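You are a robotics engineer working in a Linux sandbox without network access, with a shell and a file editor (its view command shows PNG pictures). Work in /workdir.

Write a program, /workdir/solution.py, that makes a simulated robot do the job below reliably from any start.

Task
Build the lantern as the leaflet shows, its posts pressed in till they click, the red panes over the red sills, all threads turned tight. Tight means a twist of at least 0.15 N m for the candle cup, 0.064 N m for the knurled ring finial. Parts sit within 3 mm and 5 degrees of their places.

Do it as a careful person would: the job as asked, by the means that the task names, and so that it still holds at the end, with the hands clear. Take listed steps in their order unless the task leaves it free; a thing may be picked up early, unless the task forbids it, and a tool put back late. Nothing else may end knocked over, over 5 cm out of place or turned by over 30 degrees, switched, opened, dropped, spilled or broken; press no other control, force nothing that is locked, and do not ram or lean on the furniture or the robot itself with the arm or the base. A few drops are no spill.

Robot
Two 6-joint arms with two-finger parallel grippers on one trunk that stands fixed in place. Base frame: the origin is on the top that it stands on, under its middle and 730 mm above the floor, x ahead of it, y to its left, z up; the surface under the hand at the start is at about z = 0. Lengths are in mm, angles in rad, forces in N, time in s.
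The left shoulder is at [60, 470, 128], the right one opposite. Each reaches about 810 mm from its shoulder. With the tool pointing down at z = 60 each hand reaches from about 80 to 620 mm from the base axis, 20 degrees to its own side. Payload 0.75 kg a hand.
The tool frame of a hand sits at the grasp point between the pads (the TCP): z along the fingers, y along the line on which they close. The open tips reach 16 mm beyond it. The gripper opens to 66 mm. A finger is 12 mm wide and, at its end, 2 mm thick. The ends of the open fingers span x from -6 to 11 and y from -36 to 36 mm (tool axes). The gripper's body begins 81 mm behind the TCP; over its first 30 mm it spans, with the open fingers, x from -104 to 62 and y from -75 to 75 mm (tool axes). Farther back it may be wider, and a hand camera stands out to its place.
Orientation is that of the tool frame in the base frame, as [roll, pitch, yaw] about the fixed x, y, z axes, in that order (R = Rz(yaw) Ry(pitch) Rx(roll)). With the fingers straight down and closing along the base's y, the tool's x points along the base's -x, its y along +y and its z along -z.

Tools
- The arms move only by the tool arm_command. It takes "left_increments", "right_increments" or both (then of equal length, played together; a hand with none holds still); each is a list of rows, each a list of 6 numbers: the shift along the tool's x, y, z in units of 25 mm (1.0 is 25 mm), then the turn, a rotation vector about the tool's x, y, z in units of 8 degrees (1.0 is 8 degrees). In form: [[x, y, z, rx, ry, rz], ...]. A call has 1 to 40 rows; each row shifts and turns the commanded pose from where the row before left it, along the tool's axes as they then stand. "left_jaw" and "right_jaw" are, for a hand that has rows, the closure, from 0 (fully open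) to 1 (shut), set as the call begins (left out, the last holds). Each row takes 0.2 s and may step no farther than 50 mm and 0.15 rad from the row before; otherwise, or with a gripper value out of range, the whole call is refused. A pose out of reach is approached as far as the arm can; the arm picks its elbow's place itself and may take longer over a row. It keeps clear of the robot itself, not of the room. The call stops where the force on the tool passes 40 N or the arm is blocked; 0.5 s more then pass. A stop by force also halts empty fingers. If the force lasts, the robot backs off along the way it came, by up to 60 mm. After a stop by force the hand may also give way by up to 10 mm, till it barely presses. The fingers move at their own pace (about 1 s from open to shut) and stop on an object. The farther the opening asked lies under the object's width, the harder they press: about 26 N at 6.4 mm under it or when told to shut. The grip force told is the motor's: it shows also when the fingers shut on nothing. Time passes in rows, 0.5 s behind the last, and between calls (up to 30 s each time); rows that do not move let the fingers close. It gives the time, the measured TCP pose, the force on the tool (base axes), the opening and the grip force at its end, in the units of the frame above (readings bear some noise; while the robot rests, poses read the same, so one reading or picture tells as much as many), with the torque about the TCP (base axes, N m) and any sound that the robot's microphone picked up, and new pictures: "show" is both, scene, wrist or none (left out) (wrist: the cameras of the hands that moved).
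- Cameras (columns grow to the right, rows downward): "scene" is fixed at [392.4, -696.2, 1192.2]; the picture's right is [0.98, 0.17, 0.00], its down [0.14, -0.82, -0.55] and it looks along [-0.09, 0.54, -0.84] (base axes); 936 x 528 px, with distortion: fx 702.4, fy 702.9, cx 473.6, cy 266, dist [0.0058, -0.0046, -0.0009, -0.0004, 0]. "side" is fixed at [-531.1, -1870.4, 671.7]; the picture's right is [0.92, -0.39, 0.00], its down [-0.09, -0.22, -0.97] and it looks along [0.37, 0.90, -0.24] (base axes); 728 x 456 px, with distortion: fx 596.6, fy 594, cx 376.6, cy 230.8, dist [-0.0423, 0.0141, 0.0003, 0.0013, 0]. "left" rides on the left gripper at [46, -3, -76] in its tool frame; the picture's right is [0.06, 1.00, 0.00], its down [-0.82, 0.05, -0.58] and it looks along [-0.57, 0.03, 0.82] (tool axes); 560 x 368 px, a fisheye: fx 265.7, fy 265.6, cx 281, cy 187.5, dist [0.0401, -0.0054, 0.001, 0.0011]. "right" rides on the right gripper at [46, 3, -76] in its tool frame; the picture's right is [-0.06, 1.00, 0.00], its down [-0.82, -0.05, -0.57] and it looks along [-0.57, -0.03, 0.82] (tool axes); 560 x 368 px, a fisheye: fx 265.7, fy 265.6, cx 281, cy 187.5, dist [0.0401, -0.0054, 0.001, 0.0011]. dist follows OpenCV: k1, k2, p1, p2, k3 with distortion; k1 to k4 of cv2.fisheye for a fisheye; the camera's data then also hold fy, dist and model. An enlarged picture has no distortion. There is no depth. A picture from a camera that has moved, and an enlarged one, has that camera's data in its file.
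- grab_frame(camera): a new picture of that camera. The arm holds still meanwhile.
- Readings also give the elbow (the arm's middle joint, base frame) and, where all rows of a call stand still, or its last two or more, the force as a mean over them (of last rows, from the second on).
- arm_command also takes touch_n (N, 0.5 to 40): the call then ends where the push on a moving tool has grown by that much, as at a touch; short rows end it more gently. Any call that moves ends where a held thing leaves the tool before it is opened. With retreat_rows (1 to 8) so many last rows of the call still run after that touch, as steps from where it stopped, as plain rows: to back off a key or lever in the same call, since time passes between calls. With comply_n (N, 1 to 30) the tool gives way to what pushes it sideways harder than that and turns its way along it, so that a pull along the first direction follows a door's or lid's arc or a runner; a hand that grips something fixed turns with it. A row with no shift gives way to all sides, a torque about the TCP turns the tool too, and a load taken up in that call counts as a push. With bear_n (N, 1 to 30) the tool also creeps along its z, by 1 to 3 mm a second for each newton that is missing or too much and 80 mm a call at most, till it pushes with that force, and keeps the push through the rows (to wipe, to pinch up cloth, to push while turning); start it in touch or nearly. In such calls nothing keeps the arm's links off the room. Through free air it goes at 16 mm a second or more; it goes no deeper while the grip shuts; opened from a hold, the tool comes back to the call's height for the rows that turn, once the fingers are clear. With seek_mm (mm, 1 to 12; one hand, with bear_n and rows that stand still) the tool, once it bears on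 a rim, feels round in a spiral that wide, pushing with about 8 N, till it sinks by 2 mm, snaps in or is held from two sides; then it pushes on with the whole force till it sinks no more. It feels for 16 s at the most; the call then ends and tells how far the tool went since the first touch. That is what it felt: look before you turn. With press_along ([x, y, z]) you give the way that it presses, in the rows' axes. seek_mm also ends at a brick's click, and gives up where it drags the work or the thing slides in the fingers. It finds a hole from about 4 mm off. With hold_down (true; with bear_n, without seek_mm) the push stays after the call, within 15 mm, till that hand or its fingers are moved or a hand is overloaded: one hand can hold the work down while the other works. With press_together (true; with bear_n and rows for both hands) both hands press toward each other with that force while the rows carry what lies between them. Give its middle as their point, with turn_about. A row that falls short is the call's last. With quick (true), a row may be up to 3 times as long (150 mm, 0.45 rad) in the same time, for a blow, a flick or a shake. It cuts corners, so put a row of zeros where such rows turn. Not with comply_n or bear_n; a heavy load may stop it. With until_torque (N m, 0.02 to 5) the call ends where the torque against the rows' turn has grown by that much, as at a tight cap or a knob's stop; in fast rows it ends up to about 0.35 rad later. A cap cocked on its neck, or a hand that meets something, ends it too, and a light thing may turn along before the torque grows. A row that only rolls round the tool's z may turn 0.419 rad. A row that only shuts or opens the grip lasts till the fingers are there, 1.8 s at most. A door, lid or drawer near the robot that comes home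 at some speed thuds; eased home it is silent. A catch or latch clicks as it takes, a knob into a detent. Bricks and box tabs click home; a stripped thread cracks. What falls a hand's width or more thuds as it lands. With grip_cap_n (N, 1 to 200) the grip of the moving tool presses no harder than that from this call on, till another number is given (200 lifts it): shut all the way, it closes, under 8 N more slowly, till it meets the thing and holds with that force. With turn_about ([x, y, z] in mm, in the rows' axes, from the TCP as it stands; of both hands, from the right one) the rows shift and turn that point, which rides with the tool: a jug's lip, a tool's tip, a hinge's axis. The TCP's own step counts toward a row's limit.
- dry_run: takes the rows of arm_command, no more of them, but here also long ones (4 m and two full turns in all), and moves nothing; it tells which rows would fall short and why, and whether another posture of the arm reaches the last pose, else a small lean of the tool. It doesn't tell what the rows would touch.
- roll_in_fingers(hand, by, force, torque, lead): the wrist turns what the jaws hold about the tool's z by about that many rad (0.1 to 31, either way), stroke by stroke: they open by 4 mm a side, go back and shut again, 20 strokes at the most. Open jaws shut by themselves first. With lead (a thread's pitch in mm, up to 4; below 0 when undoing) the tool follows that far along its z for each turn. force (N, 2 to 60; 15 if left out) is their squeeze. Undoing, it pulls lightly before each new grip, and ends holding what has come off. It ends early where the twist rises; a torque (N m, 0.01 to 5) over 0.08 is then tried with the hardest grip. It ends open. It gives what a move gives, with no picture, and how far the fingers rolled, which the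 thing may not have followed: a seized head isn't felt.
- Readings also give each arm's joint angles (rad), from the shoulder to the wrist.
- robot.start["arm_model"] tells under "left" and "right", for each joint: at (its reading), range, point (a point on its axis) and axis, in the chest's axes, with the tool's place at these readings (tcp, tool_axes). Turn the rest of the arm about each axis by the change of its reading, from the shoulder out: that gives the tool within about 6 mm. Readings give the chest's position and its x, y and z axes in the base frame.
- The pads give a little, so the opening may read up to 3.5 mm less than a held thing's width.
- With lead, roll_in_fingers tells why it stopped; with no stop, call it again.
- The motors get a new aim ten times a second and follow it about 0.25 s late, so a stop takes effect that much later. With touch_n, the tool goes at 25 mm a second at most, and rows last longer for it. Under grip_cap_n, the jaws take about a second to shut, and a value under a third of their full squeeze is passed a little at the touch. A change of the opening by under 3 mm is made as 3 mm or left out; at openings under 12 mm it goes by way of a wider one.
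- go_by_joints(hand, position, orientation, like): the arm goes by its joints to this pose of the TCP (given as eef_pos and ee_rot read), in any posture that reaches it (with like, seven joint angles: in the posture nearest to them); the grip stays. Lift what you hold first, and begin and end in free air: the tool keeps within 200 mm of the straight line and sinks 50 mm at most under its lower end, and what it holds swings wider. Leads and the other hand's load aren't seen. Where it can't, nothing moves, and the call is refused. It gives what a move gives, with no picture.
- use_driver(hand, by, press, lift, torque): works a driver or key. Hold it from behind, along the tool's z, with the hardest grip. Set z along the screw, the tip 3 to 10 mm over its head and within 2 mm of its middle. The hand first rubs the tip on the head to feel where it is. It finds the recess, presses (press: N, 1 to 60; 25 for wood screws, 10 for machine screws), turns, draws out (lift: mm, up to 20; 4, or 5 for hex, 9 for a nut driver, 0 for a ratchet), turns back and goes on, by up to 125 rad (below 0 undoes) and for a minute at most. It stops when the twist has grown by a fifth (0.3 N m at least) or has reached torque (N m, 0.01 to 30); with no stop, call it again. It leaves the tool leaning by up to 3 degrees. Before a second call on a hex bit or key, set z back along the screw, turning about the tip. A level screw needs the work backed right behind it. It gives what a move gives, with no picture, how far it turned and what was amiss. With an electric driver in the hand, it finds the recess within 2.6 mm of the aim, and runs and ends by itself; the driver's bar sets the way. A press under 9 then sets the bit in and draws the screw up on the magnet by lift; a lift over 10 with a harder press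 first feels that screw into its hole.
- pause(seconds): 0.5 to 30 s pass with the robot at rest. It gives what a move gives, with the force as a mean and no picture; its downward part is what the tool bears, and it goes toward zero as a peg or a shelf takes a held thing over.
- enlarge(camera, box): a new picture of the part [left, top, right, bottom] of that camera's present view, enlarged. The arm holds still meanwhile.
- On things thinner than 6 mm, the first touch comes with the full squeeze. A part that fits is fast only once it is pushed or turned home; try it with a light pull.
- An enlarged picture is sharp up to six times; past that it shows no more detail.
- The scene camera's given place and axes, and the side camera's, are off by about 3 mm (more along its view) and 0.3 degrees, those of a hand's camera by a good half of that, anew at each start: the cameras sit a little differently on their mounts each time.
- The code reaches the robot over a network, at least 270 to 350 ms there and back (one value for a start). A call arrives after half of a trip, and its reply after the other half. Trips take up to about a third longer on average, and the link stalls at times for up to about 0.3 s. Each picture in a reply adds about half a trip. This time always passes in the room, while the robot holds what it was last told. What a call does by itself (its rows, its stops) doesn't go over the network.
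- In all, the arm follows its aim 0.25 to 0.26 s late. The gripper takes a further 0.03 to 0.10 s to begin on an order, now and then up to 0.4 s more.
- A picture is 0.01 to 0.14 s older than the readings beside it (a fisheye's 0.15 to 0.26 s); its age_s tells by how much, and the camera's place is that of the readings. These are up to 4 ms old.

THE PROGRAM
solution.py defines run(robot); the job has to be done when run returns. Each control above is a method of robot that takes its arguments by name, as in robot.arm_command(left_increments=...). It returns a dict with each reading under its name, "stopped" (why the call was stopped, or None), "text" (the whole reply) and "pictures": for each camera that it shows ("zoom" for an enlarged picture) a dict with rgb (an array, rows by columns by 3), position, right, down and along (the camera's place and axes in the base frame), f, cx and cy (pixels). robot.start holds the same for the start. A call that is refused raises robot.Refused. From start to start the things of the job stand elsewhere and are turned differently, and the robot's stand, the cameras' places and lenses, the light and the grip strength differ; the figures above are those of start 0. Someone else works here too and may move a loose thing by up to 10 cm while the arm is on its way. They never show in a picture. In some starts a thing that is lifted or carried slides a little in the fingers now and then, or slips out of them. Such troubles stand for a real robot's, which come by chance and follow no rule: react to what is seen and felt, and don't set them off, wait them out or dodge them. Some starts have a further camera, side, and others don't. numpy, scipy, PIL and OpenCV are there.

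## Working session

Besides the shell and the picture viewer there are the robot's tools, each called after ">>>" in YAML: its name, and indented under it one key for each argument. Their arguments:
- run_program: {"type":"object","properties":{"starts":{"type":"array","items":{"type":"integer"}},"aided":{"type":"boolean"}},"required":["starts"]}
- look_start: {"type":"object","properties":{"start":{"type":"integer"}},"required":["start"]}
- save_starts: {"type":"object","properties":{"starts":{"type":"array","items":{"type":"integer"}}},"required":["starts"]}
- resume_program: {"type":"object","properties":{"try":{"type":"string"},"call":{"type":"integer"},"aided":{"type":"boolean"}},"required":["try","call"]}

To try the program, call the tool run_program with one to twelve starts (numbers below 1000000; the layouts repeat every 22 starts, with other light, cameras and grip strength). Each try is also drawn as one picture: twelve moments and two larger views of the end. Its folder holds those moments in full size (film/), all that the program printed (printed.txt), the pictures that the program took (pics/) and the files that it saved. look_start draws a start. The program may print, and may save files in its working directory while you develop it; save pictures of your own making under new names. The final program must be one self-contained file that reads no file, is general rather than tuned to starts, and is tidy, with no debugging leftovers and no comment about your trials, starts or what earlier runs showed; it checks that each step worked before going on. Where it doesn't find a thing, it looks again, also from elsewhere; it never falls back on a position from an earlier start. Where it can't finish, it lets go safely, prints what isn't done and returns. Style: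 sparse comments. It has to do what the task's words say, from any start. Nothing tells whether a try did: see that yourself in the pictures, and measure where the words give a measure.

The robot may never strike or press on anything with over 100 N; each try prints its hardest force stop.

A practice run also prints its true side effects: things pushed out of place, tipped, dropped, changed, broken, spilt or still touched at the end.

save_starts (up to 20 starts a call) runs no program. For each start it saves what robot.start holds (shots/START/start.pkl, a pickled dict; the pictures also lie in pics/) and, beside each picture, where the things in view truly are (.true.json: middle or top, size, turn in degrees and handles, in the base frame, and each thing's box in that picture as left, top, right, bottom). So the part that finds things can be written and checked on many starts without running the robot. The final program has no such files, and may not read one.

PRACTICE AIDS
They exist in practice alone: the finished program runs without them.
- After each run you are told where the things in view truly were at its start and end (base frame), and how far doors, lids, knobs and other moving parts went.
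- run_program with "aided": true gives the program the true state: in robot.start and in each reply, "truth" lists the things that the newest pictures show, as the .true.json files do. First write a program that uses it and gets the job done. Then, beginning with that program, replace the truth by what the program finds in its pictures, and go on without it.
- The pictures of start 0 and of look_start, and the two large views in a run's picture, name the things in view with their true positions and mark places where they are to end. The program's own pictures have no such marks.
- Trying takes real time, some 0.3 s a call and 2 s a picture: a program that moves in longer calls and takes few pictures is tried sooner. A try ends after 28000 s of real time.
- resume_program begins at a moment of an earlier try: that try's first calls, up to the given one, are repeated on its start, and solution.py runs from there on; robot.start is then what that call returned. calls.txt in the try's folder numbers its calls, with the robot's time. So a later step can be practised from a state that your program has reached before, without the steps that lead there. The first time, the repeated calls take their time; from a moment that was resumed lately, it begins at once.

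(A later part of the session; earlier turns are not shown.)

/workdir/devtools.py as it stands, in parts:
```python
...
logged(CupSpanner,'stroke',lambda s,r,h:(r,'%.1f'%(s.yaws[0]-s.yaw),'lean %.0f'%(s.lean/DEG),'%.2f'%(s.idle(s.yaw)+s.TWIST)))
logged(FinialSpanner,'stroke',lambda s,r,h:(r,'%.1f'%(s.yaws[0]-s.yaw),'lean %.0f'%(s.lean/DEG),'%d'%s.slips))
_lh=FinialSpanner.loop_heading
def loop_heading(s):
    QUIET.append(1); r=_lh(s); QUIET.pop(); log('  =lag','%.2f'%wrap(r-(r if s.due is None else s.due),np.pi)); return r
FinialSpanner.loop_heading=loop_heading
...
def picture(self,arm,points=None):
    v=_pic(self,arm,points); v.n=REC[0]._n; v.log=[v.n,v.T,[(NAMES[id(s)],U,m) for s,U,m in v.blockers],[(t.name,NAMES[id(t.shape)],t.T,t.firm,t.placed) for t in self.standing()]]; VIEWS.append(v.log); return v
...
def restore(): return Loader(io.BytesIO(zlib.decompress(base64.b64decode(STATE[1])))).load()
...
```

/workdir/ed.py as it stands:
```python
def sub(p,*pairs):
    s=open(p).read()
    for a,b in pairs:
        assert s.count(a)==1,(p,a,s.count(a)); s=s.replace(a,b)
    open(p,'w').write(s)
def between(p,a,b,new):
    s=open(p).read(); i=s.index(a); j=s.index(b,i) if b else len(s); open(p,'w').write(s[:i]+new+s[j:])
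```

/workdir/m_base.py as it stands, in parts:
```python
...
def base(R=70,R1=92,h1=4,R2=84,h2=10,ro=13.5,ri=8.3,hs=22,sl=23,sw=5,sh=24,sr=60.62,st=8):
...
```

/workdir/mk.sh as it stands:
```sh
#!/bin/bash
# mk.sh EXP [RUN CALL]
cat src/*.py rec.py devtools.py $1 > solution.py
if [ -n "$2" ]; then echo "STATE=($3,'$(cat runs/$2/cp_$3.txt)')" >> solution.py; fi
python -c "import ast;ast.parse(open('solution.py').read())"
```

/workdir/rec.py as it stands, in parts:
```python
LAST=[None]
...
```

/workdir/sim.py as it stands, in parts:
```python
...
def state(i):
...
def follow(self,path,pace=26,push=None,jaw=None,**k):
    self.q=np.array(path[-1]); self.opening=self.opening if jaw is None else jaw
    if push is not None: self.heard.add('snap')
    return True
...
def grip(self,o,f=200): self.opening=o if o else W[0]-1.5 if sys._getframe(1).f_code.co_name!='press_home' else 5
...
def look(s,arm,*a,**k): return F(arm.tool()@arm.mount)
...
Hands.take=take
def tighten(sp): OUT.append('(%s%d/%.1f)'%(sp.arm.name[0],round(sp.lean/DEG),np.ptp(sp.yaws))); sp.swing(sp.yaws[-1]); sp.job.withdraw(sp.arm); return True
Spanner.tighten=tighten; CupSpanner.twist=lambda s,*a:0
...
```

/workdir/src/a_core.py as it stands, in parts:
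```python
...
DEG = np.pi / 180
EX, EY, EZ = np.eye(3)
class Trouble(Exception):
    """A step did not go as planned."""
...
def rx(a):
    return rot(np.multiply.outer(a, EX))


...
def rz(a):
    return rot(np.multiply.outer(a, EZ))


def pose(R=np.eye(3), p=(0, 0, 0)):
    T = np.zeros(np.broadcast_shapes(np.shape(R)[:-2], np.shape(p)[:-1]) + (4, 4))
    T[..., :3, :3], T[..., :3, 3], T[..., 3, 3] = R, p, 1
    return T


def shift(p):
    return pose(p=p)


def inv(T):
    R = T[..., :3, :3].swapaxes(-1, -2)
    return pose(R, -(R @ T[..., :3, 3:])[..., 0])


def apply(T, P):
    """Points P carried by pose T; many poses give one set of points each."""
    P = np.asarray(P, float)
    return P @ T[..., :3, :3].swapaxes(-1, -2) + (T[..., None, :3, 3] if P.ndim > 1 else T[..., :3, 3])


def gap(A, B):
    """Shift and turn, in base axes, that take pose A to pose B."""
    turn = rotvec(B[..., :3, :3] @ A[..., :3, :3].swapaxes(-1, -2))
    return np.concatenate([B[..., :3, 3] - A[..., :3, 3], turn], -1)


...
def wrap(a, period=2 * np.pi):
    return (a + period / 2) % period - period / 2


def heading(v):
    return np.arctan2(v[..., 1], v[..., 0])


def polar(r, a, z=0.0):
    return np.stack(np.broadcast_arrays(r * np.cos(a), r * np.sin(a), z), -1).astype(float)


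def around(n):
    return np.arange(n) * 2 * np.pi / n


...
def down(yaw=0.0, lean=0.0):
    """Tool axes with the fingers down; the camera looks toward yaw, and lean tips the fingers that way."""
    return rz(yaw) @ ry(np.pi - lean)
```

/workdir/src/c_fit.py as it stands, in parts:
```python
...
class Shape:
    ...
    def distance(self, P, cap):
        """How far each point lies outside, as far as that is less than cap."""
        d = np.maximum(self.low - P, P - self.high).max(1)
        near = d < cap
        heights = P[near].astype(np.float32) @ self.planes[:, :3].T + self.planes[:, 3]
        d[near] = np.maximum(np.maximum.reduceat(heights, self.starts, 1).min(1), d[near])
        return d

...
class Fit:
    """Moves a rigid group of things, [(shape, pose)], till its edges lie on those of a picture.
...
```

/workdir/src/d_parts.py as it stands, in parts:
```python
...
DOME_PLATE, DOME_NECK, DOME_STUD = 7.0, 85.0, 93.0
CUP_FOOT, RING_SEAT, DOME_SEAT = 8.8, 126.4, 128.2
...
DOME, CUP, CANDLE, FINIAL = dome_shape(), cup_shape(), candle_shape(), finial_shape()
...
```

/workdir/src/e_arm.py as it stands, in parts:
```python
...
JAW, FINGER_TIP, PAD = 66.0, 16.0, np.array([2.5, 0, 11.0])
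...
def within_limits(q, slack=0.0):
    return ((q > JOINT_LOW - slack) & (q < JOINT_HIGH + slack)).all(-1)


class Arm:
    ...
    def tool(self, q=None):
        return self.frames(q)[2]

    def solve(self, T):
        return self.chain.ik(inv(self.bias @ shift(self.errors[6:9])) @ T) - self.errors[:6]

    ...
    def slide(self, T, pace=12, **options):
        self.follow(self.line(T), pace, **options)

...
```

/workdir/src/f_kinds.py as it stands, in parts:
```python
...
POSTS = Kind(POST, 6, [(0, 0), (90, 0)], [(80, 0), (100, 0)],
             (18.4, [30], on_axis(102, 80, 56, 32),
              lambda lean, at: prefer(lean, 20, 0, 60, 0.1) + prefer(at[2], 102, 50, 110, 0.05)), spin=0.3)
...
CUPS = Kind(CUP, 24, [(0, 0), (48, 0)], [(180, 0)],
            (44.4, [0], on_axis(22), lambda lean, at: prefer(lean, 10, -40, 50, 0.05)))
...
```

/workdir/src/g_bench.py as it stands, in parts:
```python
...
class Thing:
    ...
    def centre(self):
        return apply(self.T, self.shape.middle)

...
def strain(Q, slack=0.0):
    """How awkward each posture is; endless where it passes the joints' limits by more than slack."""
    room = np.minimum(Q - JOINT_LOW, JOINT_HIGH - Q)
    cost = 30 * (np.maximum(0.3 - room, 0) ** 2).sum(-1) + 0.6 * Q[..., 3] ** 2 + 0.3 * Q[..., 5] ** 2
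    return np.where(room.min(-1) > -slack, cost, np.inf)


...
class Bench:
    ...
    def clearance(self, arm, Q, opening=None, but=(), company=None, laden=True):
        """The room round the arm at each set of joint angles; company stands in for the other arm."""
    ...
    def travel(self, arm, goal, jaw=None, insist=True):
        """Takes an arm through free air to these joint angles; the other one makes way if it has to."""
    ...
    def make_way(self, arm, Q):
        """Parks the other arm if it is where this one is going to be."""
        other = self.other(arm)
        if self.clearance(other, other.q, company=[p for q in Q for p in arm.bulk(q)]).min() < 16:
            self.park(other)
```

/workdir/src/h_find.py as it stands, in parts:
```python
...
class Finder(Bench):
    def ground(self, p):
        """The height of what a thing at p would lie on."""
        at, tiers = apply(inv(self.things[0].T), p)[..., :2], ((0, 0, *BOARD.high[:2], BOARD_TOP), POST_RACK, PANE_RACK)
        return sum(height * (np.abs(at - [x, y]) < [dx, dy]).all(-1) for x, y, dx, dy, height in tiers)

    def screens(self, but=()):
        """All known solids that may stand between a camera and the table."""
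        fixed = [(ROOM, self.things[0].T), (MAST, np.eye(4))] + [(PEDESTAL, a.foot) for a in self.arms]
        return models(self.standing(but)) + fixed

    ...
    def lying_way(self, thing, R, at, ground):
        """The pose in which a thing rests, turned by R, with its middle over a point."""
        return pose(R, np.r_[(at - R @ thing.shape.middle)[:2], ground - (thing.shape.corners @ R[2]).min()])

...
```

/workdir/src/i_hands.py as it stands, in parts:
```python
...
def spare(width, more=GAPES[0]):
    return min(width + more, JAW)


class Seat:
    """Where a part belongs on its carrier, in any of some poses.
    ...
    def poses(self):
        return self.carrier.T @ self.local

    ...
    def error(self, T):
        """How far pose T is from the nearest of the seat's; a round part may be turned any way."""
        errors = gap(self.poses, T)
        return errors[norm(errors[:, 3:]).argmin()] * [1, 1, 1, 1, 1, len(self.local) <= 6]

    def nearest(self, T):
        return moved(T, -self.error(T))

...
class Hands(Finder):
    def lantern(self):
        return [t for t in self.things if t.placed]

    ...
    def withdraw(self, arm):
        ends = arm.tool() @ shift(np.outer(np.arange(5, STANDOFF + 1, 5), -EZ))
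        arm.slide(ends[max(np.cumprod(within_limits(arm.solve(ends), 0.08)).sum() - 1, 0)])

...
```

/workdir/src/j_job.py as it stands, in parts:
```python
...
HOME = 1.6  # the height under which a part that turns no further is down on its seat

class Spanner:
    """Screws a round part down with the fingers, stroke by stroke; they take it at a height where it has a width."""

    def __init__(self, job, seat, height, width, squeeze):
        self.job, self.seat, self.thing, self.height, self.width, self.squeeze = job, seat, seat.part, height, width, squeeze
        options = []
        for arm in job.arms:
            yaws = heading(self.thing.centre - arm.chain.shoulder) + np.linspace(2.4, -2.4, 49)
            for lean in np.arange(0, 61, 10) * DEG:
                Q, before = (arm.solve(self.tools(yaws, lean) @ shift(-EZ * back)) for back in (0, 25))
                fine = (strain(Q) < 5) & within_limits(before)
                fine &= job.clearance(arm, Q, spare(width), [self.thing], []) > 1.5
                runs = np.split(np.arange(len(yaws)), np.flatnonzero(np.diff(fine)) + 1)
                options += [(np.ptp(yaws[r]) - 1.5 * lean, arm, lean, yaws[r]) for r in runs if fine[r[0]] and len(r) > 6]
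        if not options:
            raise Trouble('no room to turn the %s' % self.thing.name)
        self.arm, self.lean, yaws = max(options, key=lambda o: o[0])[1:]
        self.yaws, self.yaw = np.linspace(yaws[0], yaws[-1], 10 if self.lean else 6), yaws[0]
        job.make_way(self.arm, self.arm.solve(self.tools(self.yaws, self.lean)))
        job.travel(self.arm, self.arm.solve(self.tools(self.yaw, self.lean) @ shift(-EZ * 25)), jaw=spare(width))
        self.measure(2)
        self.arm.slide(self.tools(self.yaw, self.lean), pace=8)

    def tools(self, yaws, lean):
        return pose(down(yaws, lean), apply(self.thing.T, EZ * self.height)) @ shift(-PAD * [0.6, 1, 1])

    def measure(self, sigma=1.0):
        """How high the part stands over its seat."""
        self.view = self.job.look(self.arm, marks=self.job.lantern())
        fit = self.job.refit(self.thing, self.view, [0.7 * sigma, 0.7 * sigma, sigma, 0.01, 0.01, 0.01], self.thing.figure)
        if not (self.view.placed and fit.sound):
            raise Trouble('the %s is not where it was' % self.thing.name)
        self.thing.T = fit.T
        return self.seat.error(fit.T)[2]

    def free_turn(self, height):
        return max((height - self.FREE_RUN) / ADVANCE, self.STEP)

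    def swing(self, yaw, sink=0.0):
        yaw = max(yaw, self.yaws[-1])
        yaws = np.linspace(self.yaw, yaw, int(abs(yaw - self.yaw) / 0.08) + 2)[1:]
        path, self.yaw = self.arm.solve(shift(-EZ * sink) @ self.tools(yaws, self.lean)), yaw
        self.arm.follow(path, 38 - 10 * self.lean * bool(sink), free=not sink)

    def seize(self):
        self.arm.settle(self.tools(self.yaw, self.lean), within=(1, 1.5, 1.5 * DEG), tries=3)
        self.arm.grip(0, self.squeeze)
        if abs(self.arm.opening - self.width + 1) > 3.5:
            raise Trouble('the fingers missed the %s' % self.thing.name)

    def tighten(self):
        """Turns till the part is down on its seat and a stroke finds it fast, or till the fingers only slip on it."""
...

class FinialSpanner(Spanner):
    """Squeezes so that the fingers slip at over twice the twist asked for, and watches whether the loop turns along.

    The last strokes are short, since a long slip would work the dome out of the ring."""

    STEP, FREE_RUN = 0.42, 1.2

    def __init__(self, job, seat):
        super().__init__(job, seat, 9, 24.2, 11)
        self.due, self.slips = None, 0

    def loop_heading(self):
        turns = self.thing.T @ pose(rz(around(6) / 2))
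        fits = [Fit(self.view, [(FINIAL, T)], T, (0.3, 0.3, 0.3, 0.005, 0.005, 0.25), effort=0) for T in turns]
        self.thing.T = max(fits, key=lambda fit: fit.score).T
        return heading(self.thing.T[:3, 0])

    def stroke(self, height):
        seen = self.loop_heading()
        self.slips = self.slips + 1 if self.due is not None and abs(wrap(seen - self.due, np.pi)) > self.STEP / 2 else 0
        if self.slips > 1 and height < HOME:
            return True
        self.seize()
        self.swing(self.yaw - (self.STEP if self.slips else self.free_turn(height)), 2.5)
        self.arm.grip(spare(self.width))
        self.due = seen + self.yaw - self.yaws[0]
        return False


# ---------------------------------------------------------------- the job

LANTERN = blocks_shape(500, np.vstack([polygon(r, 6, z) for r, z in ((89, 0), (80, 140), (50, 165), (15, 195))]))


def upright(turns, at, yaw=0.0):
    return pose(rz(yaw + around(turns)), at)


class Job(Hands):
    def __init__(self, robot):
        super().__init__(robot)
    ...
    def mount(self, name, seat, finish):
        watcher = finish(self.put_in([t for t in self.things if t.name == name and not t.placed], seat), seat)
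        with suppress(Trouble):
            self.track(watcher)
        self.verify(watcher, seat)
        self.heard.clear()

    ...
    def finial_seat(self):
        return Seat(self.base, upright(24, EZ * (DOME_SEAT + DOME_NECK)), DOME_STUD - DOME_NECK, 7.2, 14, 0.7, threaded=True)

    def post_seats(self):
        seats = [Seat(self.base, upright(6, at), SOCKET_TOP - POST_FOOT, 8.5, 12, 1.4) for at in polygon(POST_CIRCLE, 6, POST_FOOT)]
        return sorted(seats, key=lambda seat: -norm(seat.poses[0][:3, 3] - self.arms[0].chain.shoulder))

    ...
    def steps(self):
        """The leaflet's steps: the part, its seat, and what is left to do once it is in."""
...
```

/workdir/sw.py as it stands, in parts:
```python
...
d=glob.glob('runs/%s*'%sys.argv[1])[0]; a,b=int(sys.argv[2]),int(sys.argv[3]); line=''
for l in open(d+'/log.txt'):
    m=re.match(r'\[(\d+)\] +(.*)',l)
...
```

View /workdir/v/a.png

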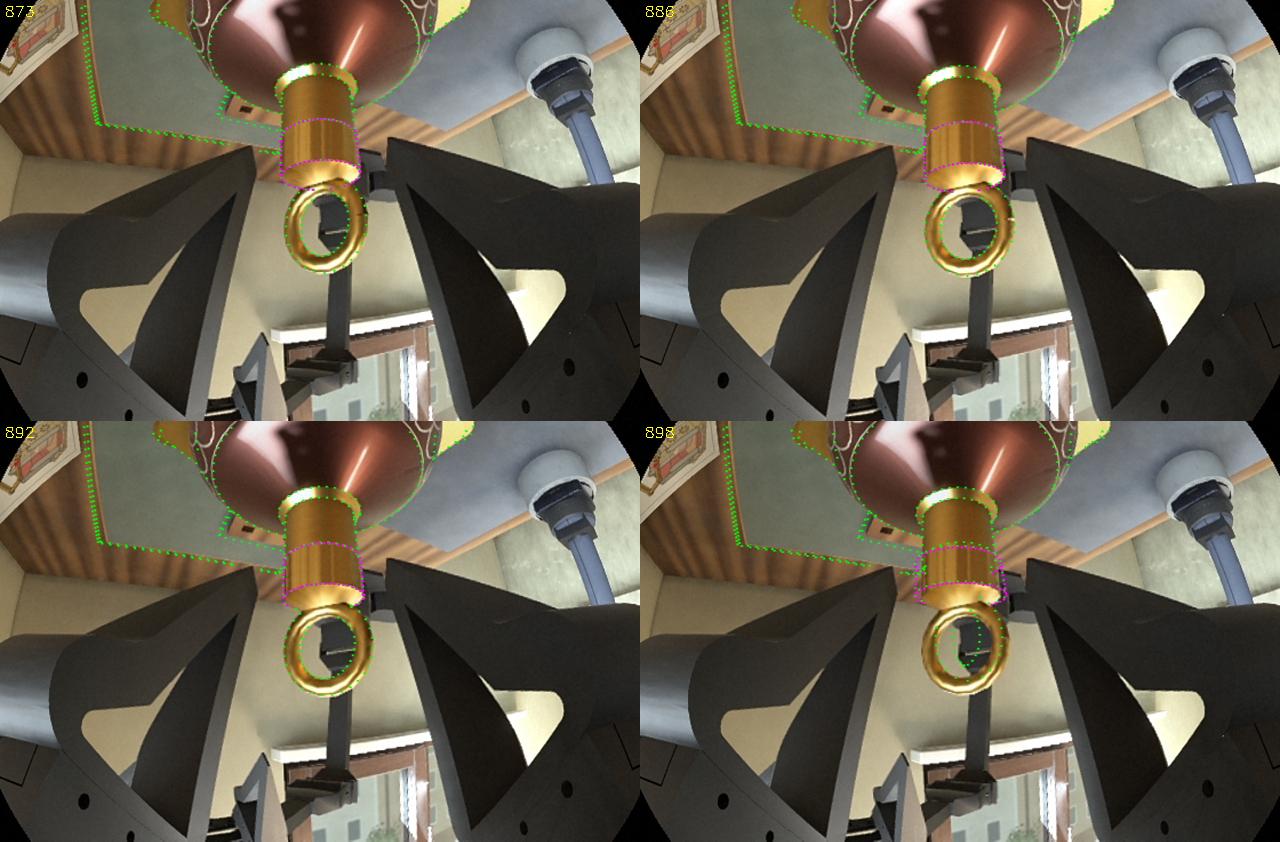

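```bash
cd /workdir && export OMP_NUM_THREADS=1 OPENBLAS_NUM_THREADS=1; cat > t11.py <<'E'
from sim import *
for i in range(0,22,2):
    j=state(i); c=apply(j.base.T,EZ*(DOME_SEAT+DOME_NECK+10)); out=[]
    for arm in j.arms:
        h=heading(c-arm.chain.shoulder); n=0
        for lean in np.arange(0,61,10)*DEG:
            T=lambda y:pose(down(y,lean),c)@shift(-PAD)
            Q=arm.solve(T(h+np.array([.21,-.21])))
            if strain(Q).max()>5: continue
            P=arm.tool(np.linspace(Q[0],Q[1],9))@shift(PAD); up=P[:,:3,:3]@P[0,2,:3]
            out.append('%s%d s%.1f e%.2f d%s t%.1f'%(arm.name[0],round(lean/DEG),strain(Q).max(),Q[0,2],((P[4,:3,3]-c)@rz(h)).round(1),np.arccos(up[:,2].min())/DEG)); n+=1
            if n==2: break
    print(i,' | '.join(out))
E
python t11.py
```

```text
0 l0 s0.4 e0.68 d[-0.1  0.   0. ] t0.0 | l10 s0.0 e0.94 d[-0.1  0.  -0.1] t0.3 | r40 s1.9 e0.55 d[-0.4  0.  -3.2] t1.4 | r50 s0.1 e0.88 d[-1.5  0.  -6.9] t2.5
2 l10 s0.5 e0.67 d[-0.1  0.  -0.1] t0.2 | l20 s0.0 e0.95 d[-0.3  0.  -0.7] t0.6 | r40 s0.1 e0.83 d[-0.8  0.  -3.6] t1.6 | r50 s0.1 e1.08 d[-2.2  0.  -7.7] t2.8
4 l10 s1.4 e0.58 d[-0.1 -0.  -0.1] t0.2 | l20 s0.0 e0.89 d[-0.2  0.  -0.7] t0.6 | r30 s0.5 e0.67 d[-0.3 -0.  -1.7] t0.9 | r40 s0.1 e0.97 d[-1.  -0.  -3.8] t1.7
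6 l10 s2.6 e0.50 d[-0.1 -0.  -0.1] t0.2 | l20 s0.0 e0.84 d[-0.2  0.  -0.7] t0.6 | r30 s0.1 e0.76 d[-0.4 -0.  -1.7] t1.0 | r40 s0.1 e1.03 d[-1.2  0.  -3.9] t1.7
8 l10 s0.2 e0.71 d[-0.1 -0.  -0.1] t0.2 | l20 s0.0 e0.99 d[-0.3  0.  -0.7] t0.6 | r40 s0.3 e0.72 d[-0.6 -0.  -3.5] t1.5 | r50 s0.1 e0.99 d[-1.9 -0.  -7.3] t2.7
10 l0 s2.3 e0.53 d[-0.1  0.   0. ] tnan | l10 s0.0 e0.84 d[-0.1  0.  -0.1] t0.2 | r40 s0.5 e0.67 d[-0.6  0.  -3.4] t1.5 | r50 s0.1 e0.96 d[-1.8  0.  -7.2] t2.6
12 l0 s2.1 e0.55 d[-0.1  0.  -0. ] tnan | l10 s0.0 e0.85 d[-0.1  0.  -0.1] t0.2 | r30 s0.2 e0.73 d[-0.4 -0.  -1.7] t1.0 | r40 s0.1 e1.01 d[-1.1 -0.  -3.9] t1.7
14 l20 s0.4 e0.68 d[-0.2 -0.  -0.7] t0.6 | l30 s0.0 e0.97 d[-0.6 -0.  -1.8] t1.0 | r20 s0.7 e0.65 d[-0.2 -0.  -0.7] t0.6 | r30 s0.0 e0.95 d[-0.6 -0.  -1.8] t1.0
16 l0 s0.8 e0.64 d[-0.1  0.   0. ] t0.0 | l10 s0.0 e0.91 d[-0.1  0.  -0.1] t0.3 | r40 s0.1 e0.81 d[-0.8 -0.  -3.6] t1.6 | r50 s0.1 e1.06 d[-2.2  0.  -7.6] t2.8
18 l20 s0.0 e0.81 d[-0.2  0.  -0.7] t0.6 | l30 s0.0 e1.06 d[-0.7  0.  -1.9] t1.1 | r30 s0.0 e0.83 d[-0.5 -0.  -1.8] t1.0 | r40 s0.1 e1.09 d[-1.3 -0.  -4. ] t1.8
20 l10 s1.6 e0.57 d[-0.1  0.  -0.1] t0.2 | l20 s0.0 e0.89 d[-0.2  0.  -0.7] t0.6 | r30 s2.1 e0.54 d[-0.2 -0.  -1.6] t0.9 | r40 s0.1 e0.88 d[-0.9  0.  -3.7] t1.6/workdir/t11.py:11: RuntimeWarning: invalid value encountered in arccos
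  out.append('%s%d s%.1f e%.2f d%s t%.1f'%(arm.name[0],round(lean/DEG),strain(Q).max(),Q[0,2],((P[4,:3,3]-c)@rz(h)).round(1),np.arccos(up[:,2].min())/DEG)); n+=1
```

```bash
cd /workdir && python - <<'E'
from ed import *
between('src/j_job.py','class Spanner','    def tools','''class Spanner:
    """Screws a round part down with the fingers, stroke by stroke; they take it at a height where it has a width."""

    def __init__(self, job, seat, height, width, squeeze):
        self.job, self.seat, self.thing, self.height, self.width, self.squeeze = job, seat, seat.part, height, width, squeeze
        self.take_stance(4.8)

    def take_stance(self, span):
        """Brings the hand that can make the longest and most upright stroke, up to span, to the part."""
        job, options = self.job, []
        for arm in job.arms:
            yaws = heading(self.thing.centre - arm.chain.shoulder) + np.linspace(span / 2, -span / 2, 49)
            for lean in np.arange(0, 61, 10) * DEG:
                Q, before = (arm.solve(self.tools(yaws, lean) @ shift(-EZ * back)) for back in (0, 25))
                fine = (strain(Q) < max(span, 1)) & within_limits(before)
                fine &= job.clearance(arm, Q, spare(self.width), [self.thing], []) > 1.5
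                runs = np.split(np.arange(len(yaws)), np.flatnonzero(np.diff(fine)) + 1)
                options += [(arm, lean, yaws[r]) for r in runs if fine[r[0]] and np.ptp(yaws[r]) > 0.4]
        if not options:
            raise Trouble('no room to turn the %s' % self.thing.name)
        self.arm, self.lean, yaws = max(options, key=lambda o: np.ptp(o[2]) - 1.5 * o[1])
        self.yaws, self.yaw = np.linspace(yaws[0], yaws[-1], 10 if self.lean else 6), yaws[0]
        job.make_way(self.arm, self.arm.solve(self.tools(self.yaws, self.lean)))
        job.travel(self.arm, self.arm.solve(self.tools(self.yaw, self.lean) @ shift(-EZ * 25)), jaw=spare(self.width))
        self.measure(2)
        self.arm.slide(self.tools(self.yaw, self.lean), pace=8)

''')
sub('src/j_job.py',("""        self.view = self.job.look(self.arm, marks=self.job.lantern())
""","""        self.view = self.job.look(self.arm, marks=self.job.lantern())
        self.thing.T = shift(EZ * self.seat.error(self.thing.T)[2]) @ self.seat.nearest(self.thing.T)
"""))
between('src/j_job.py','class FinialSpanner','\n\n# ---------------------------------------------------------------- the job','''class FinialSpanner(Spanner):
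    """Squeezes so that the fingers slip at over twice the twist asked for, and watches whether the loop turns along.

    The dome only rests in its ring, so the last strokes are short ones that cannot raise the hand."""

    STEP, FREE_RUN = 0.45, 1.2

    def __init__(self, job, seat):
        super().__init__(job, seat, 10, 24.2, 14)
        self.due, self.slips, self.closing = None, 0, False

    def loop_heading(self):
        turns = self.thing.T @ pose(rz(around(6) / 2))
        fits = [Fit(self.view, [(FINIAL, T)], T, (0.3, 0.3, 0.3, 0.005, 0.005, 0.25), effort=0) for T in turns]
        return heading(max(fits, key=lambda fit: fit.score).T[:3, 0])

    def wrench(self):
        start, end = self.arm.solve(self.tools(self.yaws[[0, -1]], self.lean))
        change, self.yaw = end - start, self.yaws[-1]
        change[1:3] = 0.004, 0
        self.arm.follow([self.arm.q + change], 30, free=False)

    def stroke(self, height):
        seen = self.loop_heading()
        self.slips = self.slips + 1 if self.due is not None and abs(wrap(seen - self.due, np.pi)) > self.STEP / 2 else 0
        if self.slips > 1 and self.closing and height < HOME:
            return True
        if not self.closing and (self.free_turn(height) < 2 * self.STEP or self.slips and height < 2):
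            self.job.withdraw(self.arm)
            self.take_stance(self.STEP)
            self.due, self.closing = None, True
            return False
        self.seize()
        if self.closing:
            self.wrench()
        else:
            self.swing(self.yaw - self.free_turn(height), 3.5)
        self.arm.grip(spare(self.width))
        self.due = seen + self.yaw - self.yaws[0]
        return False
''')
sub('sim.py',("sp.swing(sp.yaws[-1]); sp.job.withdraw(sp.arm); return True","sp.swing(sp.yaws[-1]); sp.job.withdraw(sp.arm); return sp.thing.kind is CUPS or close(sp)\ndef close(sp): sp.take_stance(sp.STEP); OUT.append('(%s%d'%(sp.arm.name[0],round(sp.lean/DEG))); sp.wrench(); OUT.append('%s)'%gap(sp.tools(sp.yaw,sp.lean),sp.arm.tool())[:3].round(1)); sp.job.withdraw(sp.arm); return True"))
E
export OMP_NUM_THREADS=1 OPENBLAS_NUM_THREADS=1; cat > t11.py <<'E'
from sim import *
for i in range(0,22):
    j=state(i); OUT.clear(); j.sockets=j.post_seats()
    for a in j.arms: a.errors=np.random.default_rng(i).normal(size=15)*a.ERRORS*.8
    for name,seat,fin in j.steps():
        t=[t for t in j.things if t.name==name and not t.placed][0]; t.T=seat.poses[0]; t.placed=True
    for a in j.arms: a.q=a.solve(pose(down(0,.3),[300,np.sign(a.chain.shoulder[1])*400,270]))
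    seat.part=t; t.placed=False; W[0]=24.2
    FinialSpanner(j,seat).tighten(); print(i,*OUT)
E
python t11.py
```

```text
0 (l0/4.8) (l0 [ 0.3 -0.3 -1.9])
1 (l40/2.2) (l30 [ 0.2 -0.3 -2.2])
2 (l30/2.6) (l10 [ 0.3 -0.4 -2.1])
3 (r50/2.4) (r30 [ 0.9  1.4 -2. ])
4 (l30/2.4) (l20 [ 0.1 -0.2 -2.1])
5 (l40/2.6) (l20 [-0.   0.  -2.2])
6 (l40/2.5) (l20 [ 0.7 -1.  -2. ])
7 (l40/2.6) (l20 [ 0.6 -0.7 -2.1])
8 (l30/2.6) (l10 [ 0.3 -0.3 -2.1])
9 (l20/2.4) (l10 [ 0.4 -0.5 -2. ])
10 (l20/2.8) (l10 [ 0.5 -0.6 -1.9])
11 (l30/2.6) (l10 [ 0.3 -0.5 -2. ])
12 (l10/2.8) (l10 [ 0.1 -0.1 -1.9])
13 (l10/2.6) (l10 [ 0.5 -0.7 -1.9])
14 (l30/2.0) (l20 [ 0.3 -0.5 -2.2])
15 (l40/2.6) (l20 [ 0.1 -0.1 -2.1])
16 (l10/3.2) (l10 [ 0.3 -0.4 -1.9])
17 (l30/2.4) (l10 [ 0.3 -0.4 -2.1])
18 (l30/2.2) (l20 [ 0.3 -0.4 -2.1])
19 (l20/2.4) (l10 [ 0.3 -0.4 -2. ])
20 (l30/2.4) (l20 [-0.1  0.2 -2.1])
21 (l30/2.2) (l20 [-0.2  0.2 -2.2])
```

```bash
cd /workdir && python - <<'E'
from ed import *
between('src/j_job.py','    def stroke(self, height):\n        seen = self.loop_heading()','\n\n# ---------------------------------------------------------------- the job','''    def stroke(self, height):
        if self.closing:
            self.headings.append(self.loop_heading())
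            followed = np.abs(wrap(np.diff(self.headings[-3:]), np.pi))
            if len(followed) == 2 and followed.max() < self.STEP / 2 and height < HOME:
                return True
        elif self.free_turn(height) < 2 * self.STEP:
            self.job.withdraw(self.arm)
            self.take_stance(self.STEP)
            self.closing = True
        self.seize()
        if self.closing:
            self.wrench()
        else:
            self.swing(self.yaw - self.free_turn(height), 3.5)
        self.arm.grip(spare(self.width))
        return False
''')
sub('src/j_job.py',("self.due, self.slips, self.closing = None, 0, False","self.headings, self.closing = [], False"),("0.45, 1.2","0.45, 1.3"))
sub('devtools.py',("'%d'%s.slips","'%d'%s.closing"),("wrap(r-(r if s.due is None else s.due),np.pi)","wrap((s.headings or [r])[-1]-r,np.pi)"))
E
cat > exp15.py <<'E'

LIMIT=3000
def tr():
    return ' '.join('%s %d z%d t%d'%(t['name'][-4:],t.get('yaw'),t.get('centre')[2],t.get('tilt')) for t in (LAST[0].get('truth') or []) if 'finial' in t['name'] or 'dome' in t['name'])
_w=FinialSpanner.wrench
def wrench(sp):
    _w(sp); rp=sp.arm.reply; n=sp.arm.name; sp.job.picture(sp.arm)
    print('    %.2f'%(rp[n+'_torque']+np.cross((sp.arm.tool()[:3,3]-sp.thing.centre)/1000,rp[n+'_contact_force']))[2],sp.arm.opening,gap(sp.tools(sp.yaw,sp.lean)@shift(PAD),sp.arm.tool()@shift(PAD))[:3].round(1),tr())
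FinialSpanner.wrench=wrench
_st=FinialSpanner.stroke
def stroke(sp,h):
    print('h %.2f'%h,end=' '); r=_st(sp,h)
    if r:
        print('TIGHT',sp.lean/DEG,np.round(wrap(np.diff(sp.headings),np.pi),2))
        for sq in [14]*6+[20]*2:
            sp.squeeze=sq; sp.seize(); sp.wrench(); sp.arm.grip(spare(sp.width)); sp.swing(sp.yaws[0]); print('h %.2f'%sp.measure(),'%.0f'%(sp.loop_heading()/DEG%180),end=' ')
    return r
FinialSpanner.stroke=stroke
def body(robot):
    j=restore(); j.mount('finial',j.finial_seat(),j.screw_down)
E
export OMP_NUM_THREADS=1 OPENBLAS_NUM_THREADS=1; ./mk.sh exp15.py 020_start58 677 && python -c "import solution"
```

```text
(no output)
```

>>> resume_program:
  try: "020_start58"
  call: 677
  aided: true

```text
start 58: the program ran to its end; ended at 2237 s after 264 calls; force stops 0; side effects: none; picture: runs/024_start58/film.png
truly, at the start (base frame, mm): red glass pane middle [251.0, -193.0, 60.0], turned -93.0 degrees; brass flower panel middle [247.0, -283.0, 60.0], turned -93.0 degrees; red glass pane middle [326.0, -197.0, 60.0], turned -93.0 degrees; brass flower panel middle [322.0, -287.0, 60.0], turned -93.0 degrees; red glass pane middle [401.0, -200.0, 60.0], turned -93.0 degrees; brass flower panel middle [397.0, -290.0, 60.0], turned -93.0 degrees; pillar candle middle [177.0, -339.0, 33.0], turned -163.0 degrees; crown ring middle [438.0, 176.0, 15.0], turned -93.0 degrees; lantern dome middle [479.0, 387.0, 57.0], turned 107.0 degrees; fluted post middle [244.0, 172.0, 73.0], turned -93.0 degrees; fluted post middle [247.0, 232.0, 73.0], turned -93.0 degrees; fluted post middle [250.0, 292.0, 73.0], turned -93.0 degrees; fluted post middle [309.0, 169.0, 73.0], turned -93.0 degrees; fluted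 post middle [312.0, 229.0, 73.0], turned -93.0 degrees; fluted post middle [315.0, 289.0, 73.0], turned -93.0 degrees; candle cup middle [186.0, 306.0, 15.0], turned -167.0 degrees
truly, at the end (base frame, mm): brass flower panel middle [325.0, 59.0, 85.0], turned -153.0 degrees; red glass pane middle [292.0, 10.0, 85.0], turned -94.0 degrees; brass flower panel middle [410.0, 3.0, 85.0], turned -94.0 degrees; red glass pane middle [377.0, -47.0, 85.0], turned -154.0 degrees; brass flower panel middle [318.0, -43.0, 85.0], turned -34.0 degrees; crown ring middle [351.0, 6.0, 141.0], turned 26.0 degrees; lantern dome middle [351.0, 6.0, 185.0], turned 83.0 degrees; fluted post middle [290.0, -24.0, 82.0], turned 148.0 degrees; fluted post middle [356.0, 74.0, 82.0], turned 147.0 degrees; fluted post middle [295.0, 44.0, 82.0], turned 25.0 degrees; fluted post middle [412.0, 36.0, 82.0], turned -154.0 degrees; fluted post middle [347.0, -62.0, 82.0], turned -33.0 degrees; fluted post middle [408.0, -32.0, 82.0], turned -34.0 degrees; knurled ring finial middle [351.0, 6.0, 245.0], turned -128.0 degrees; lantern foot middle [351.0, 6.0, 22.0], turned -94.0 degrees; lantern board middle [352.0, 2.0, 15.0], turned -93.0 degrees
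h 6.49 h 6.14 h 5.92 h 5.62 h 5.16 h 4.73 h 4.38 h 4.05 h 3.60 h 3.25 h 2.99 h 2.42 h 2.07 h 1.78 h 1.63 h 1.35     0.06 23.2 [ 0.2 -0.7  1. ] dome 84 z185 t0 nial 97 z246 t0
h 0.52     0.02 23.6 [ 0.7  0.1 -0.3] dome 84 z185 t0 nial 71 z246 t0
h 0.45     0.03 23.2 [-0.  -0.3 -1.5] dome 84 z185 t0 nial 45 z246 t0
h 0.51     -0.03 24.8 [-0.8  0.1  0.1] dome 85 z185 t0 nial 20 z246 t0
h 0.37     0.05 23.2 [ 0.4 -0.6 -2.4] dome 85 z185 t0 nial -7 z245 t0
h 0.30     0.07 23.6 [-0.  -0.7 -1.3] dome 85 z185 t0 nial -34 z245 t0
h 0.33     -0.01 22.8 [ 0.7 -0.2  2.1] dome 85 z185 t0 nial -56 z245 t0
h 0.26     0.00 23.2 [ 0.   1.2 -0.2] dome 85 z185 t0 nial -83 z245 t0
h 0.39     0.11 23.6 [ 0.4  1.2 -3.1] dome 85 z185 t0 nial -108 z245 t0
h 0.27     0.11 23.4 [0.5 1.6 3.2] dome 83 z185 t0 nial -128 z245 t0
h 0.20     0.15 23.6 [ 0.2  0.8 -1.5] dome 83 z185 t0 nial -128 z245 t0
h 0.59     0.15 23.6 [-0.3  0.4 -1.8] dome 83 z185 t0 nial -128 z245 t0
h 0.61 TIGHT 20.0 [-0.46 -0.45 -0.41 -0.47 -0.48 -0.39 -0.49 -0.42 -0.35  0.01  0.02]
    0.13 23.6 [-0.2  1.8 -1.6] dome 83 z185 t0 nial -128 z245 t0
h 0.68 52     0.15 23.4 [-0.7  1.9 -2.6] dome 83 z185 t0 nial -128 z245 t0
h 0.70 53     0.19 23.6 [ 0.4  0.6 -1.2] dome 83 z185 t0 nial -128 z245 t0
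h 0.50 53     0.19 23.6 [ 0.   1.6 -2.4] dome 83 z185 t0 nial -128 z245 t0
h 0.37 54     0.18 23.6 [ 0.5  1.1 -2.7] dome 83 z185 t0 nial -128 z245 t0
h 0.64 53     0.16 23.6 [-0.1 -0.1 -2.9] dome 83 z185 t0 nial -128 z245 t0
h 0.69 52     0.24 23.4 [ 0.7  0.7 -2.7] dome 83 z185 t0 nial -128 z245 t0
h 0.58 53     0.26 23.2 [-0.3  0.6 -1.7] dome 83 z185 t0 nial -128 z245 t0
h 0.66 53
```

```bash
cd /workdir && python - <<'E'
from ed import *
sub('src/j_job.py',("10, 24.2, 14)","10, 24.2, 17)"))
E
export OMP_NUM_THREADS=1 OPENBLAS_NUM_THREADS=1; cat > t12.py <<'E'
from sim import *
import traceback
def setup(i,kind,rng):
    j=state(i); j.sockets=j.post_seats(); steps=list(j.steps()); k=(2 if kind is POSTS else 8)+rng.integers(6)
    for name,seat,fin in steps[:k]:
        c=[t for t in j.things if t.name==name and not t.placed]; t=c[rng.integers(len(c))]; t.T=seat.poses[0]; t.placed=t.firm=True
    name=steps[k][0]; c=[t for t in j.things if t.name==name and not t.placed]; t=c[rng.integers(len(c))]
    for o in c:
        if o is not t: o.name='other'
    while True:
        at=t.centre+polar(rng.uniform(50,130),rng.uniform(0,7)); R=rz(rng.uniform(0,7))@rx(90*DEG)@rz(rng.uniform(0,7) if kind is POSTS else 90*DEG)
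        T=j.lying_way(t,R,at,j.ground(at))
        if min(s.distance(apply(inv(U)@T,t.shape.points),20).min() for s,U in j.screens([t]))>-.5: break
    board=j.things[0]; t.home=Seat(board, inv(board.T) @ t.T @ t.kind.turns, t.sunk, t.sunk - 3, 30)
    t.T,t.sunk,t.firm=T,0,False
    return j,steps[k],t,k
if __name__=='__main__':
  kind=eval(sys.argv[1])
  for i in map(int,sys.argv[2:]):
    j,step,t,k=setup(i,kind,np.random.default_rng(i)); OUT.clear(); t0=time.time(); OUT.append('k%d %s h%d'%(k,t.centre.round(),heading(t.T[:3,2])/DEG))
    try: j.mount(*step)
    except Trouble as e: OUT.append('TROUBLE %s %s'%(e,[f.name for f in traceback.extract_tb(e.__traceback__)][-3:]))
    print('%2d'%i,' '.join(OUT),'%.0fs'%(time.time()-t0),flush=True)
E
(timeout 500 python t12.py POSTS $(seq 0 2 30) > o1.txt 2>&1 &); timeout 500 python t12.py POSTS $(seq 1 2 31) > o2.txt 2>&1; sleep 10; cat o1.txt o2.txt
```

```text
 0 k7 [271. 353.  32.] h-83 l50... 2s
 2 k7 [300. 238.  32.] h-157 l80 @[ 150. -150.    0.    1.] l30... 4s
 4 k6 [143. 182.  10.] h-178 l60... 1s
 6 k4 [120. 206.  10.] h161 l60... 4s
 8 k6 [225. 371.  32.] h146 l90 @[180.  -0.   0.   1.] l20... 4s
10 k6 [132. 251.  10.] h39 l60... 1s
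12 k5 [225. 264.  32.] h2 TROUBLE no way to grip the post ['put_in', 'fetch', 'lay_out'] 12s
14 k2 [223. 209.  32.] h79 l110 @[ 164. -106.   10.    0.] r50... 12s
16 k5 [255. 292.  32.] h-81 l110 @[ 164. -106.   10.    0.] r50... 8s
18 k7 [322. 289.  32.] h136 l90 @[120. 210.  -0.   1.] l20... 10s
20 k7 [332. 206.  32.] h89 l50... 2s
22 k6 [133. 254.  10.] h-53 l80 @[ 150. -150.   -0.    1.] l30... 3s
24 k4 [240. 250.  32.] h136 l80 @[ 150. -183.   10.    0.] l60... 4s
26 k7 [221. 292.  20.] h-109 l50... 1s
28 k5 [284. 271.  32.] h42 l50... 1s
30 k2 [231. 325.  32.] h168 l80 @[ 180. -120.    0.    1.] l20... 7s
 1 k4 [330. 326.  32.] h35 l60... 1s
 3 k6 [330. 223.  32.] h-44 TROUBLE no way to grip the post ['put_in', 'fetch', 'lay_out'] 29s
 5 k6 [347. 306.  32.] h63 l90 @[180. -63.  10.   0.] l60... 5s
 7 k7 [300. 279.  32.] h-99 l60... 1s
 9 k4 [318. 155.  20.] h-162 l60... 1s
11 k2 [237. 226.  32.] h-24 TROUBLE no way to grip the post ['put_in', 'fetch', 'lay_out'] 18s
13 k7 [304. 279.  32.] h-70 l90 @[ 150. -123.   10.    0.] l60... 9s
15 k7 [288. 244.  32.] h-31 l60... 1s
17 k6 [363. 245.  20.] h-83 TROUBLE no way to grip the post ['put_in', 'fetch', 'lay_out'] 22s
19 k5 [162. 301.  10.] h87 l90 @[194. -16.  10.   0.] r50... 9s
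21 k3 [283. 143.  20.] h-51 l90 @[194. -16.  10.   0.] r50... 10s
23 k2 [401. 383.  20.] h-44 l90 @[224. -16.  10.   0.] r50... 9s
25 k5 [287. 252.  32.] h-34 l110 @[224.  76.  10.   0.] l50... 9s
27 k2 [460. 344.  20.] h-10 l60... TROUBLE the left arm cannot reach there ['press_home', 'slide', 'line'] 1s
29 k7 [382. 336.  20.] h-81 l90 @[ 150. -182.   10.    0.] l60... 7s
31 k5 [304. 322.  32.] h31 l60 @[150.  60.  -0.   1.] l20... 4s
```

```bash
cd /workdir && grep -H "trouble in mount" runs/01[5-9]*/log.txt runs/020*/log.txt | grep -v "nowhere" | cut -c1-150 | sed 's/\/log.txt//; s/! trouble in mount//' | awk '{k=$1; sub(/:.*/,"",k); if(c[k]++<4) print}' | tail -60; grep -H "!!" runs/01[5-9]*/log.txt runs/020*/log.txt | grep -v "heard: snap" | cut -c1-200 | tail -30
```

```text
runs/017_start30:[337]  the post does not sit in its place
runs/017_start30:[1061]  the dome does not go in
runs/017_start30:[1148]  the dome does not go in
runs/017_start30:[1309]  the hand was stopped at the finial
runs/017_start31:[148]  the hand was stopped at the candle cup
runs/017_start31:[164]  the fingers slid off the candle cup
runs/017_start31:[178]  the fingers slid off the candle cup
runs/017_start31:[192]  the fingers slid off the candle cup
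runs/018_start34:[790]  the finial is not where it was
runs/018_start36:[992]  the finial cannot be seen at its place
runs/018_start36:[1004]  the finial cannot be seen at its place
runs/018_start36:[1026]  the finial cannot be seen at its place
runs/018_start36:[1037]  the finial cannot be seen at its place
runs/018_start37:[232]  the candle cup does not sit in its place
runs/018_start37:[258]  the candle cup is not where it was
runs/018_start37:[282]  the candle cup is not where it was
runs/018_start37:[308]  the candle cup is not where it was
runs/018_start38:[804]  the finial cannot be seen at its place
runs/018_start38:[822]  the finial cannot be seen at its place
runs/018_start38:[841]  the left arm was stopped in row 6 (left hand): the held thing left the tool; the commanded pose is n
runs/018_start39:[758]  no way to grip the finial
runs/018_start39:[761]  no way to grip the finial
runs/018_start39:[764]  no way to grip the finial
runs/018_start39:[765]  no way to grip the finial
runs/018_start45:[300]  the candle is not where it was
runs/018_start45:[891]  the finial cannot be seen at its place
runs/018_start45:[903]  the finial cannot be seen at its place
runs/018_start47:[253]  the candle is not where it was
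runs/018_start47:[393]  the left arm was stopped in row 7 (left hand): the held thing left the tool; the commanded pose is n
runs/018_start47:[881]  the crown ring cannot be put in as it is held
runs/018_start47:[885]  the crown ring cannot be put in as it is held
runs/018_start50:[249]  the right arm fell short
runs/018_start50:[257]  the right arm fell short
runs/018_start50:[263]  the right arm fell short
runs/018_start50:[269]  the right arm fell short
runs/018_start51:[47]  no way to grip the candle cup
runs/018_start51:[48]  no way to grip the candle cup
runs/018_start51:[49]  no way to grip the candle cup
runs/018_start51:[50]  no way to grip the candle cup
runs/020_start52:[722]  the finial is not where it was
runs/020_start52:[735]  the finial is not where it was
runs/020_start52:[748]  the finial is not where it was
runs/020_start52:[759]  the finial is not where it was
runs/020_start58:[696]  the right arm was stopped in row 3 (right hand): the force on the tool passed its limit at 40 N (the
runs/020_start58:[705]  the finial cannot be seen at its place
runs/020_start58:[726]  the finial is not where it was
runs/020_start58:[739]  the finial is not where it was
runs/020_start59:[48]  the candle cup is not where it was
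runs/020_start60:[742]  the finial does not screw down
runs/020_start60:[746]  the finial is not where it was
runs/020_start61:[93]  the left arm was stopped in row 5 (left hand): the held thing left the tool; the commanded pose is no
runs/020_start61:[619]  the right arm was stopped in row 7 (right hand): the held thing left the tool; the commanded pose is
runs/020_start67:[701]  the finial is not where it was
runs/020_start72:[178]  the candle cup does not go in
runs/020_start72:[325]  no clear way for the right arm
runs/020_start72:[840]  the brass pane does not sit in its place
runs/020_start73:[751]  the finial is not where it was
runs/020_start73:[766]  the finial is not where it was
runs/017_start30/log.txt:[1311]    !! left stopped: stopped in row 3 (left hand): the arm was blocked (hand on the robot's body); the commanded pose is now the measured one heard: None
runs/017_start31/log.txt:[148]    !! left stopped: stopped in row 27 (left hand): the held thing left the tool; the commanded pose is now the measured one heard: None
runs/018_start38/log.txt:[841]    !! left stopped: stopped in row 6 (left hand): the held thing left the tool; the commanded pose is now the measured one heard: None
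runs/018_start45/log.txt:[908]    !! right stopped: stopped in row 24 (right hand): the force on the tool passed its limit at 40 N (the readings are from after the stop); the commanded pose is now the
runs/018_start45/log.txt:[910]    !! right stopped: stopped in row 40 (right hand): the held thing left the tool; the commanded pose is now the measured one heard: None
runs/018_start47/log.txt:[393]    !! left stopped: stopped in row 7 (left hand): the held thing left the tool; the commanded pose is now the measured one heard: None
runs/018_start47/log.txt:[905]    !! left stopped: stopped in row 7 (left hand): the held thing left the tool; the commanded pose is now the measured one heard: None
runs/020_start58/log.txt:[696]    !! right stopped: stopped in row 3 (right hand): the force on the tool passed its limit at 40 N (the readings are from after the stop); the commanded pose is now the 
runs/020_start58/log.txt:[712]    !! right stopped: stopped in row 35 (right hand): the force on the tool passed its limit at 52 N (the readings are from after the stop); the commanded pose is now the
runs/020_start61/log.txt:[93]    !! left stopped: stopped in row 5 (left hand): the held thing left the tool; the commanded pose is now the measured one heard: None
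runs/020_start61/log.txt:[619]    !! right stopped: stopped in row 7 (right hand): the held thing left the tool; the commanded pose is now the measured one heard: None
```

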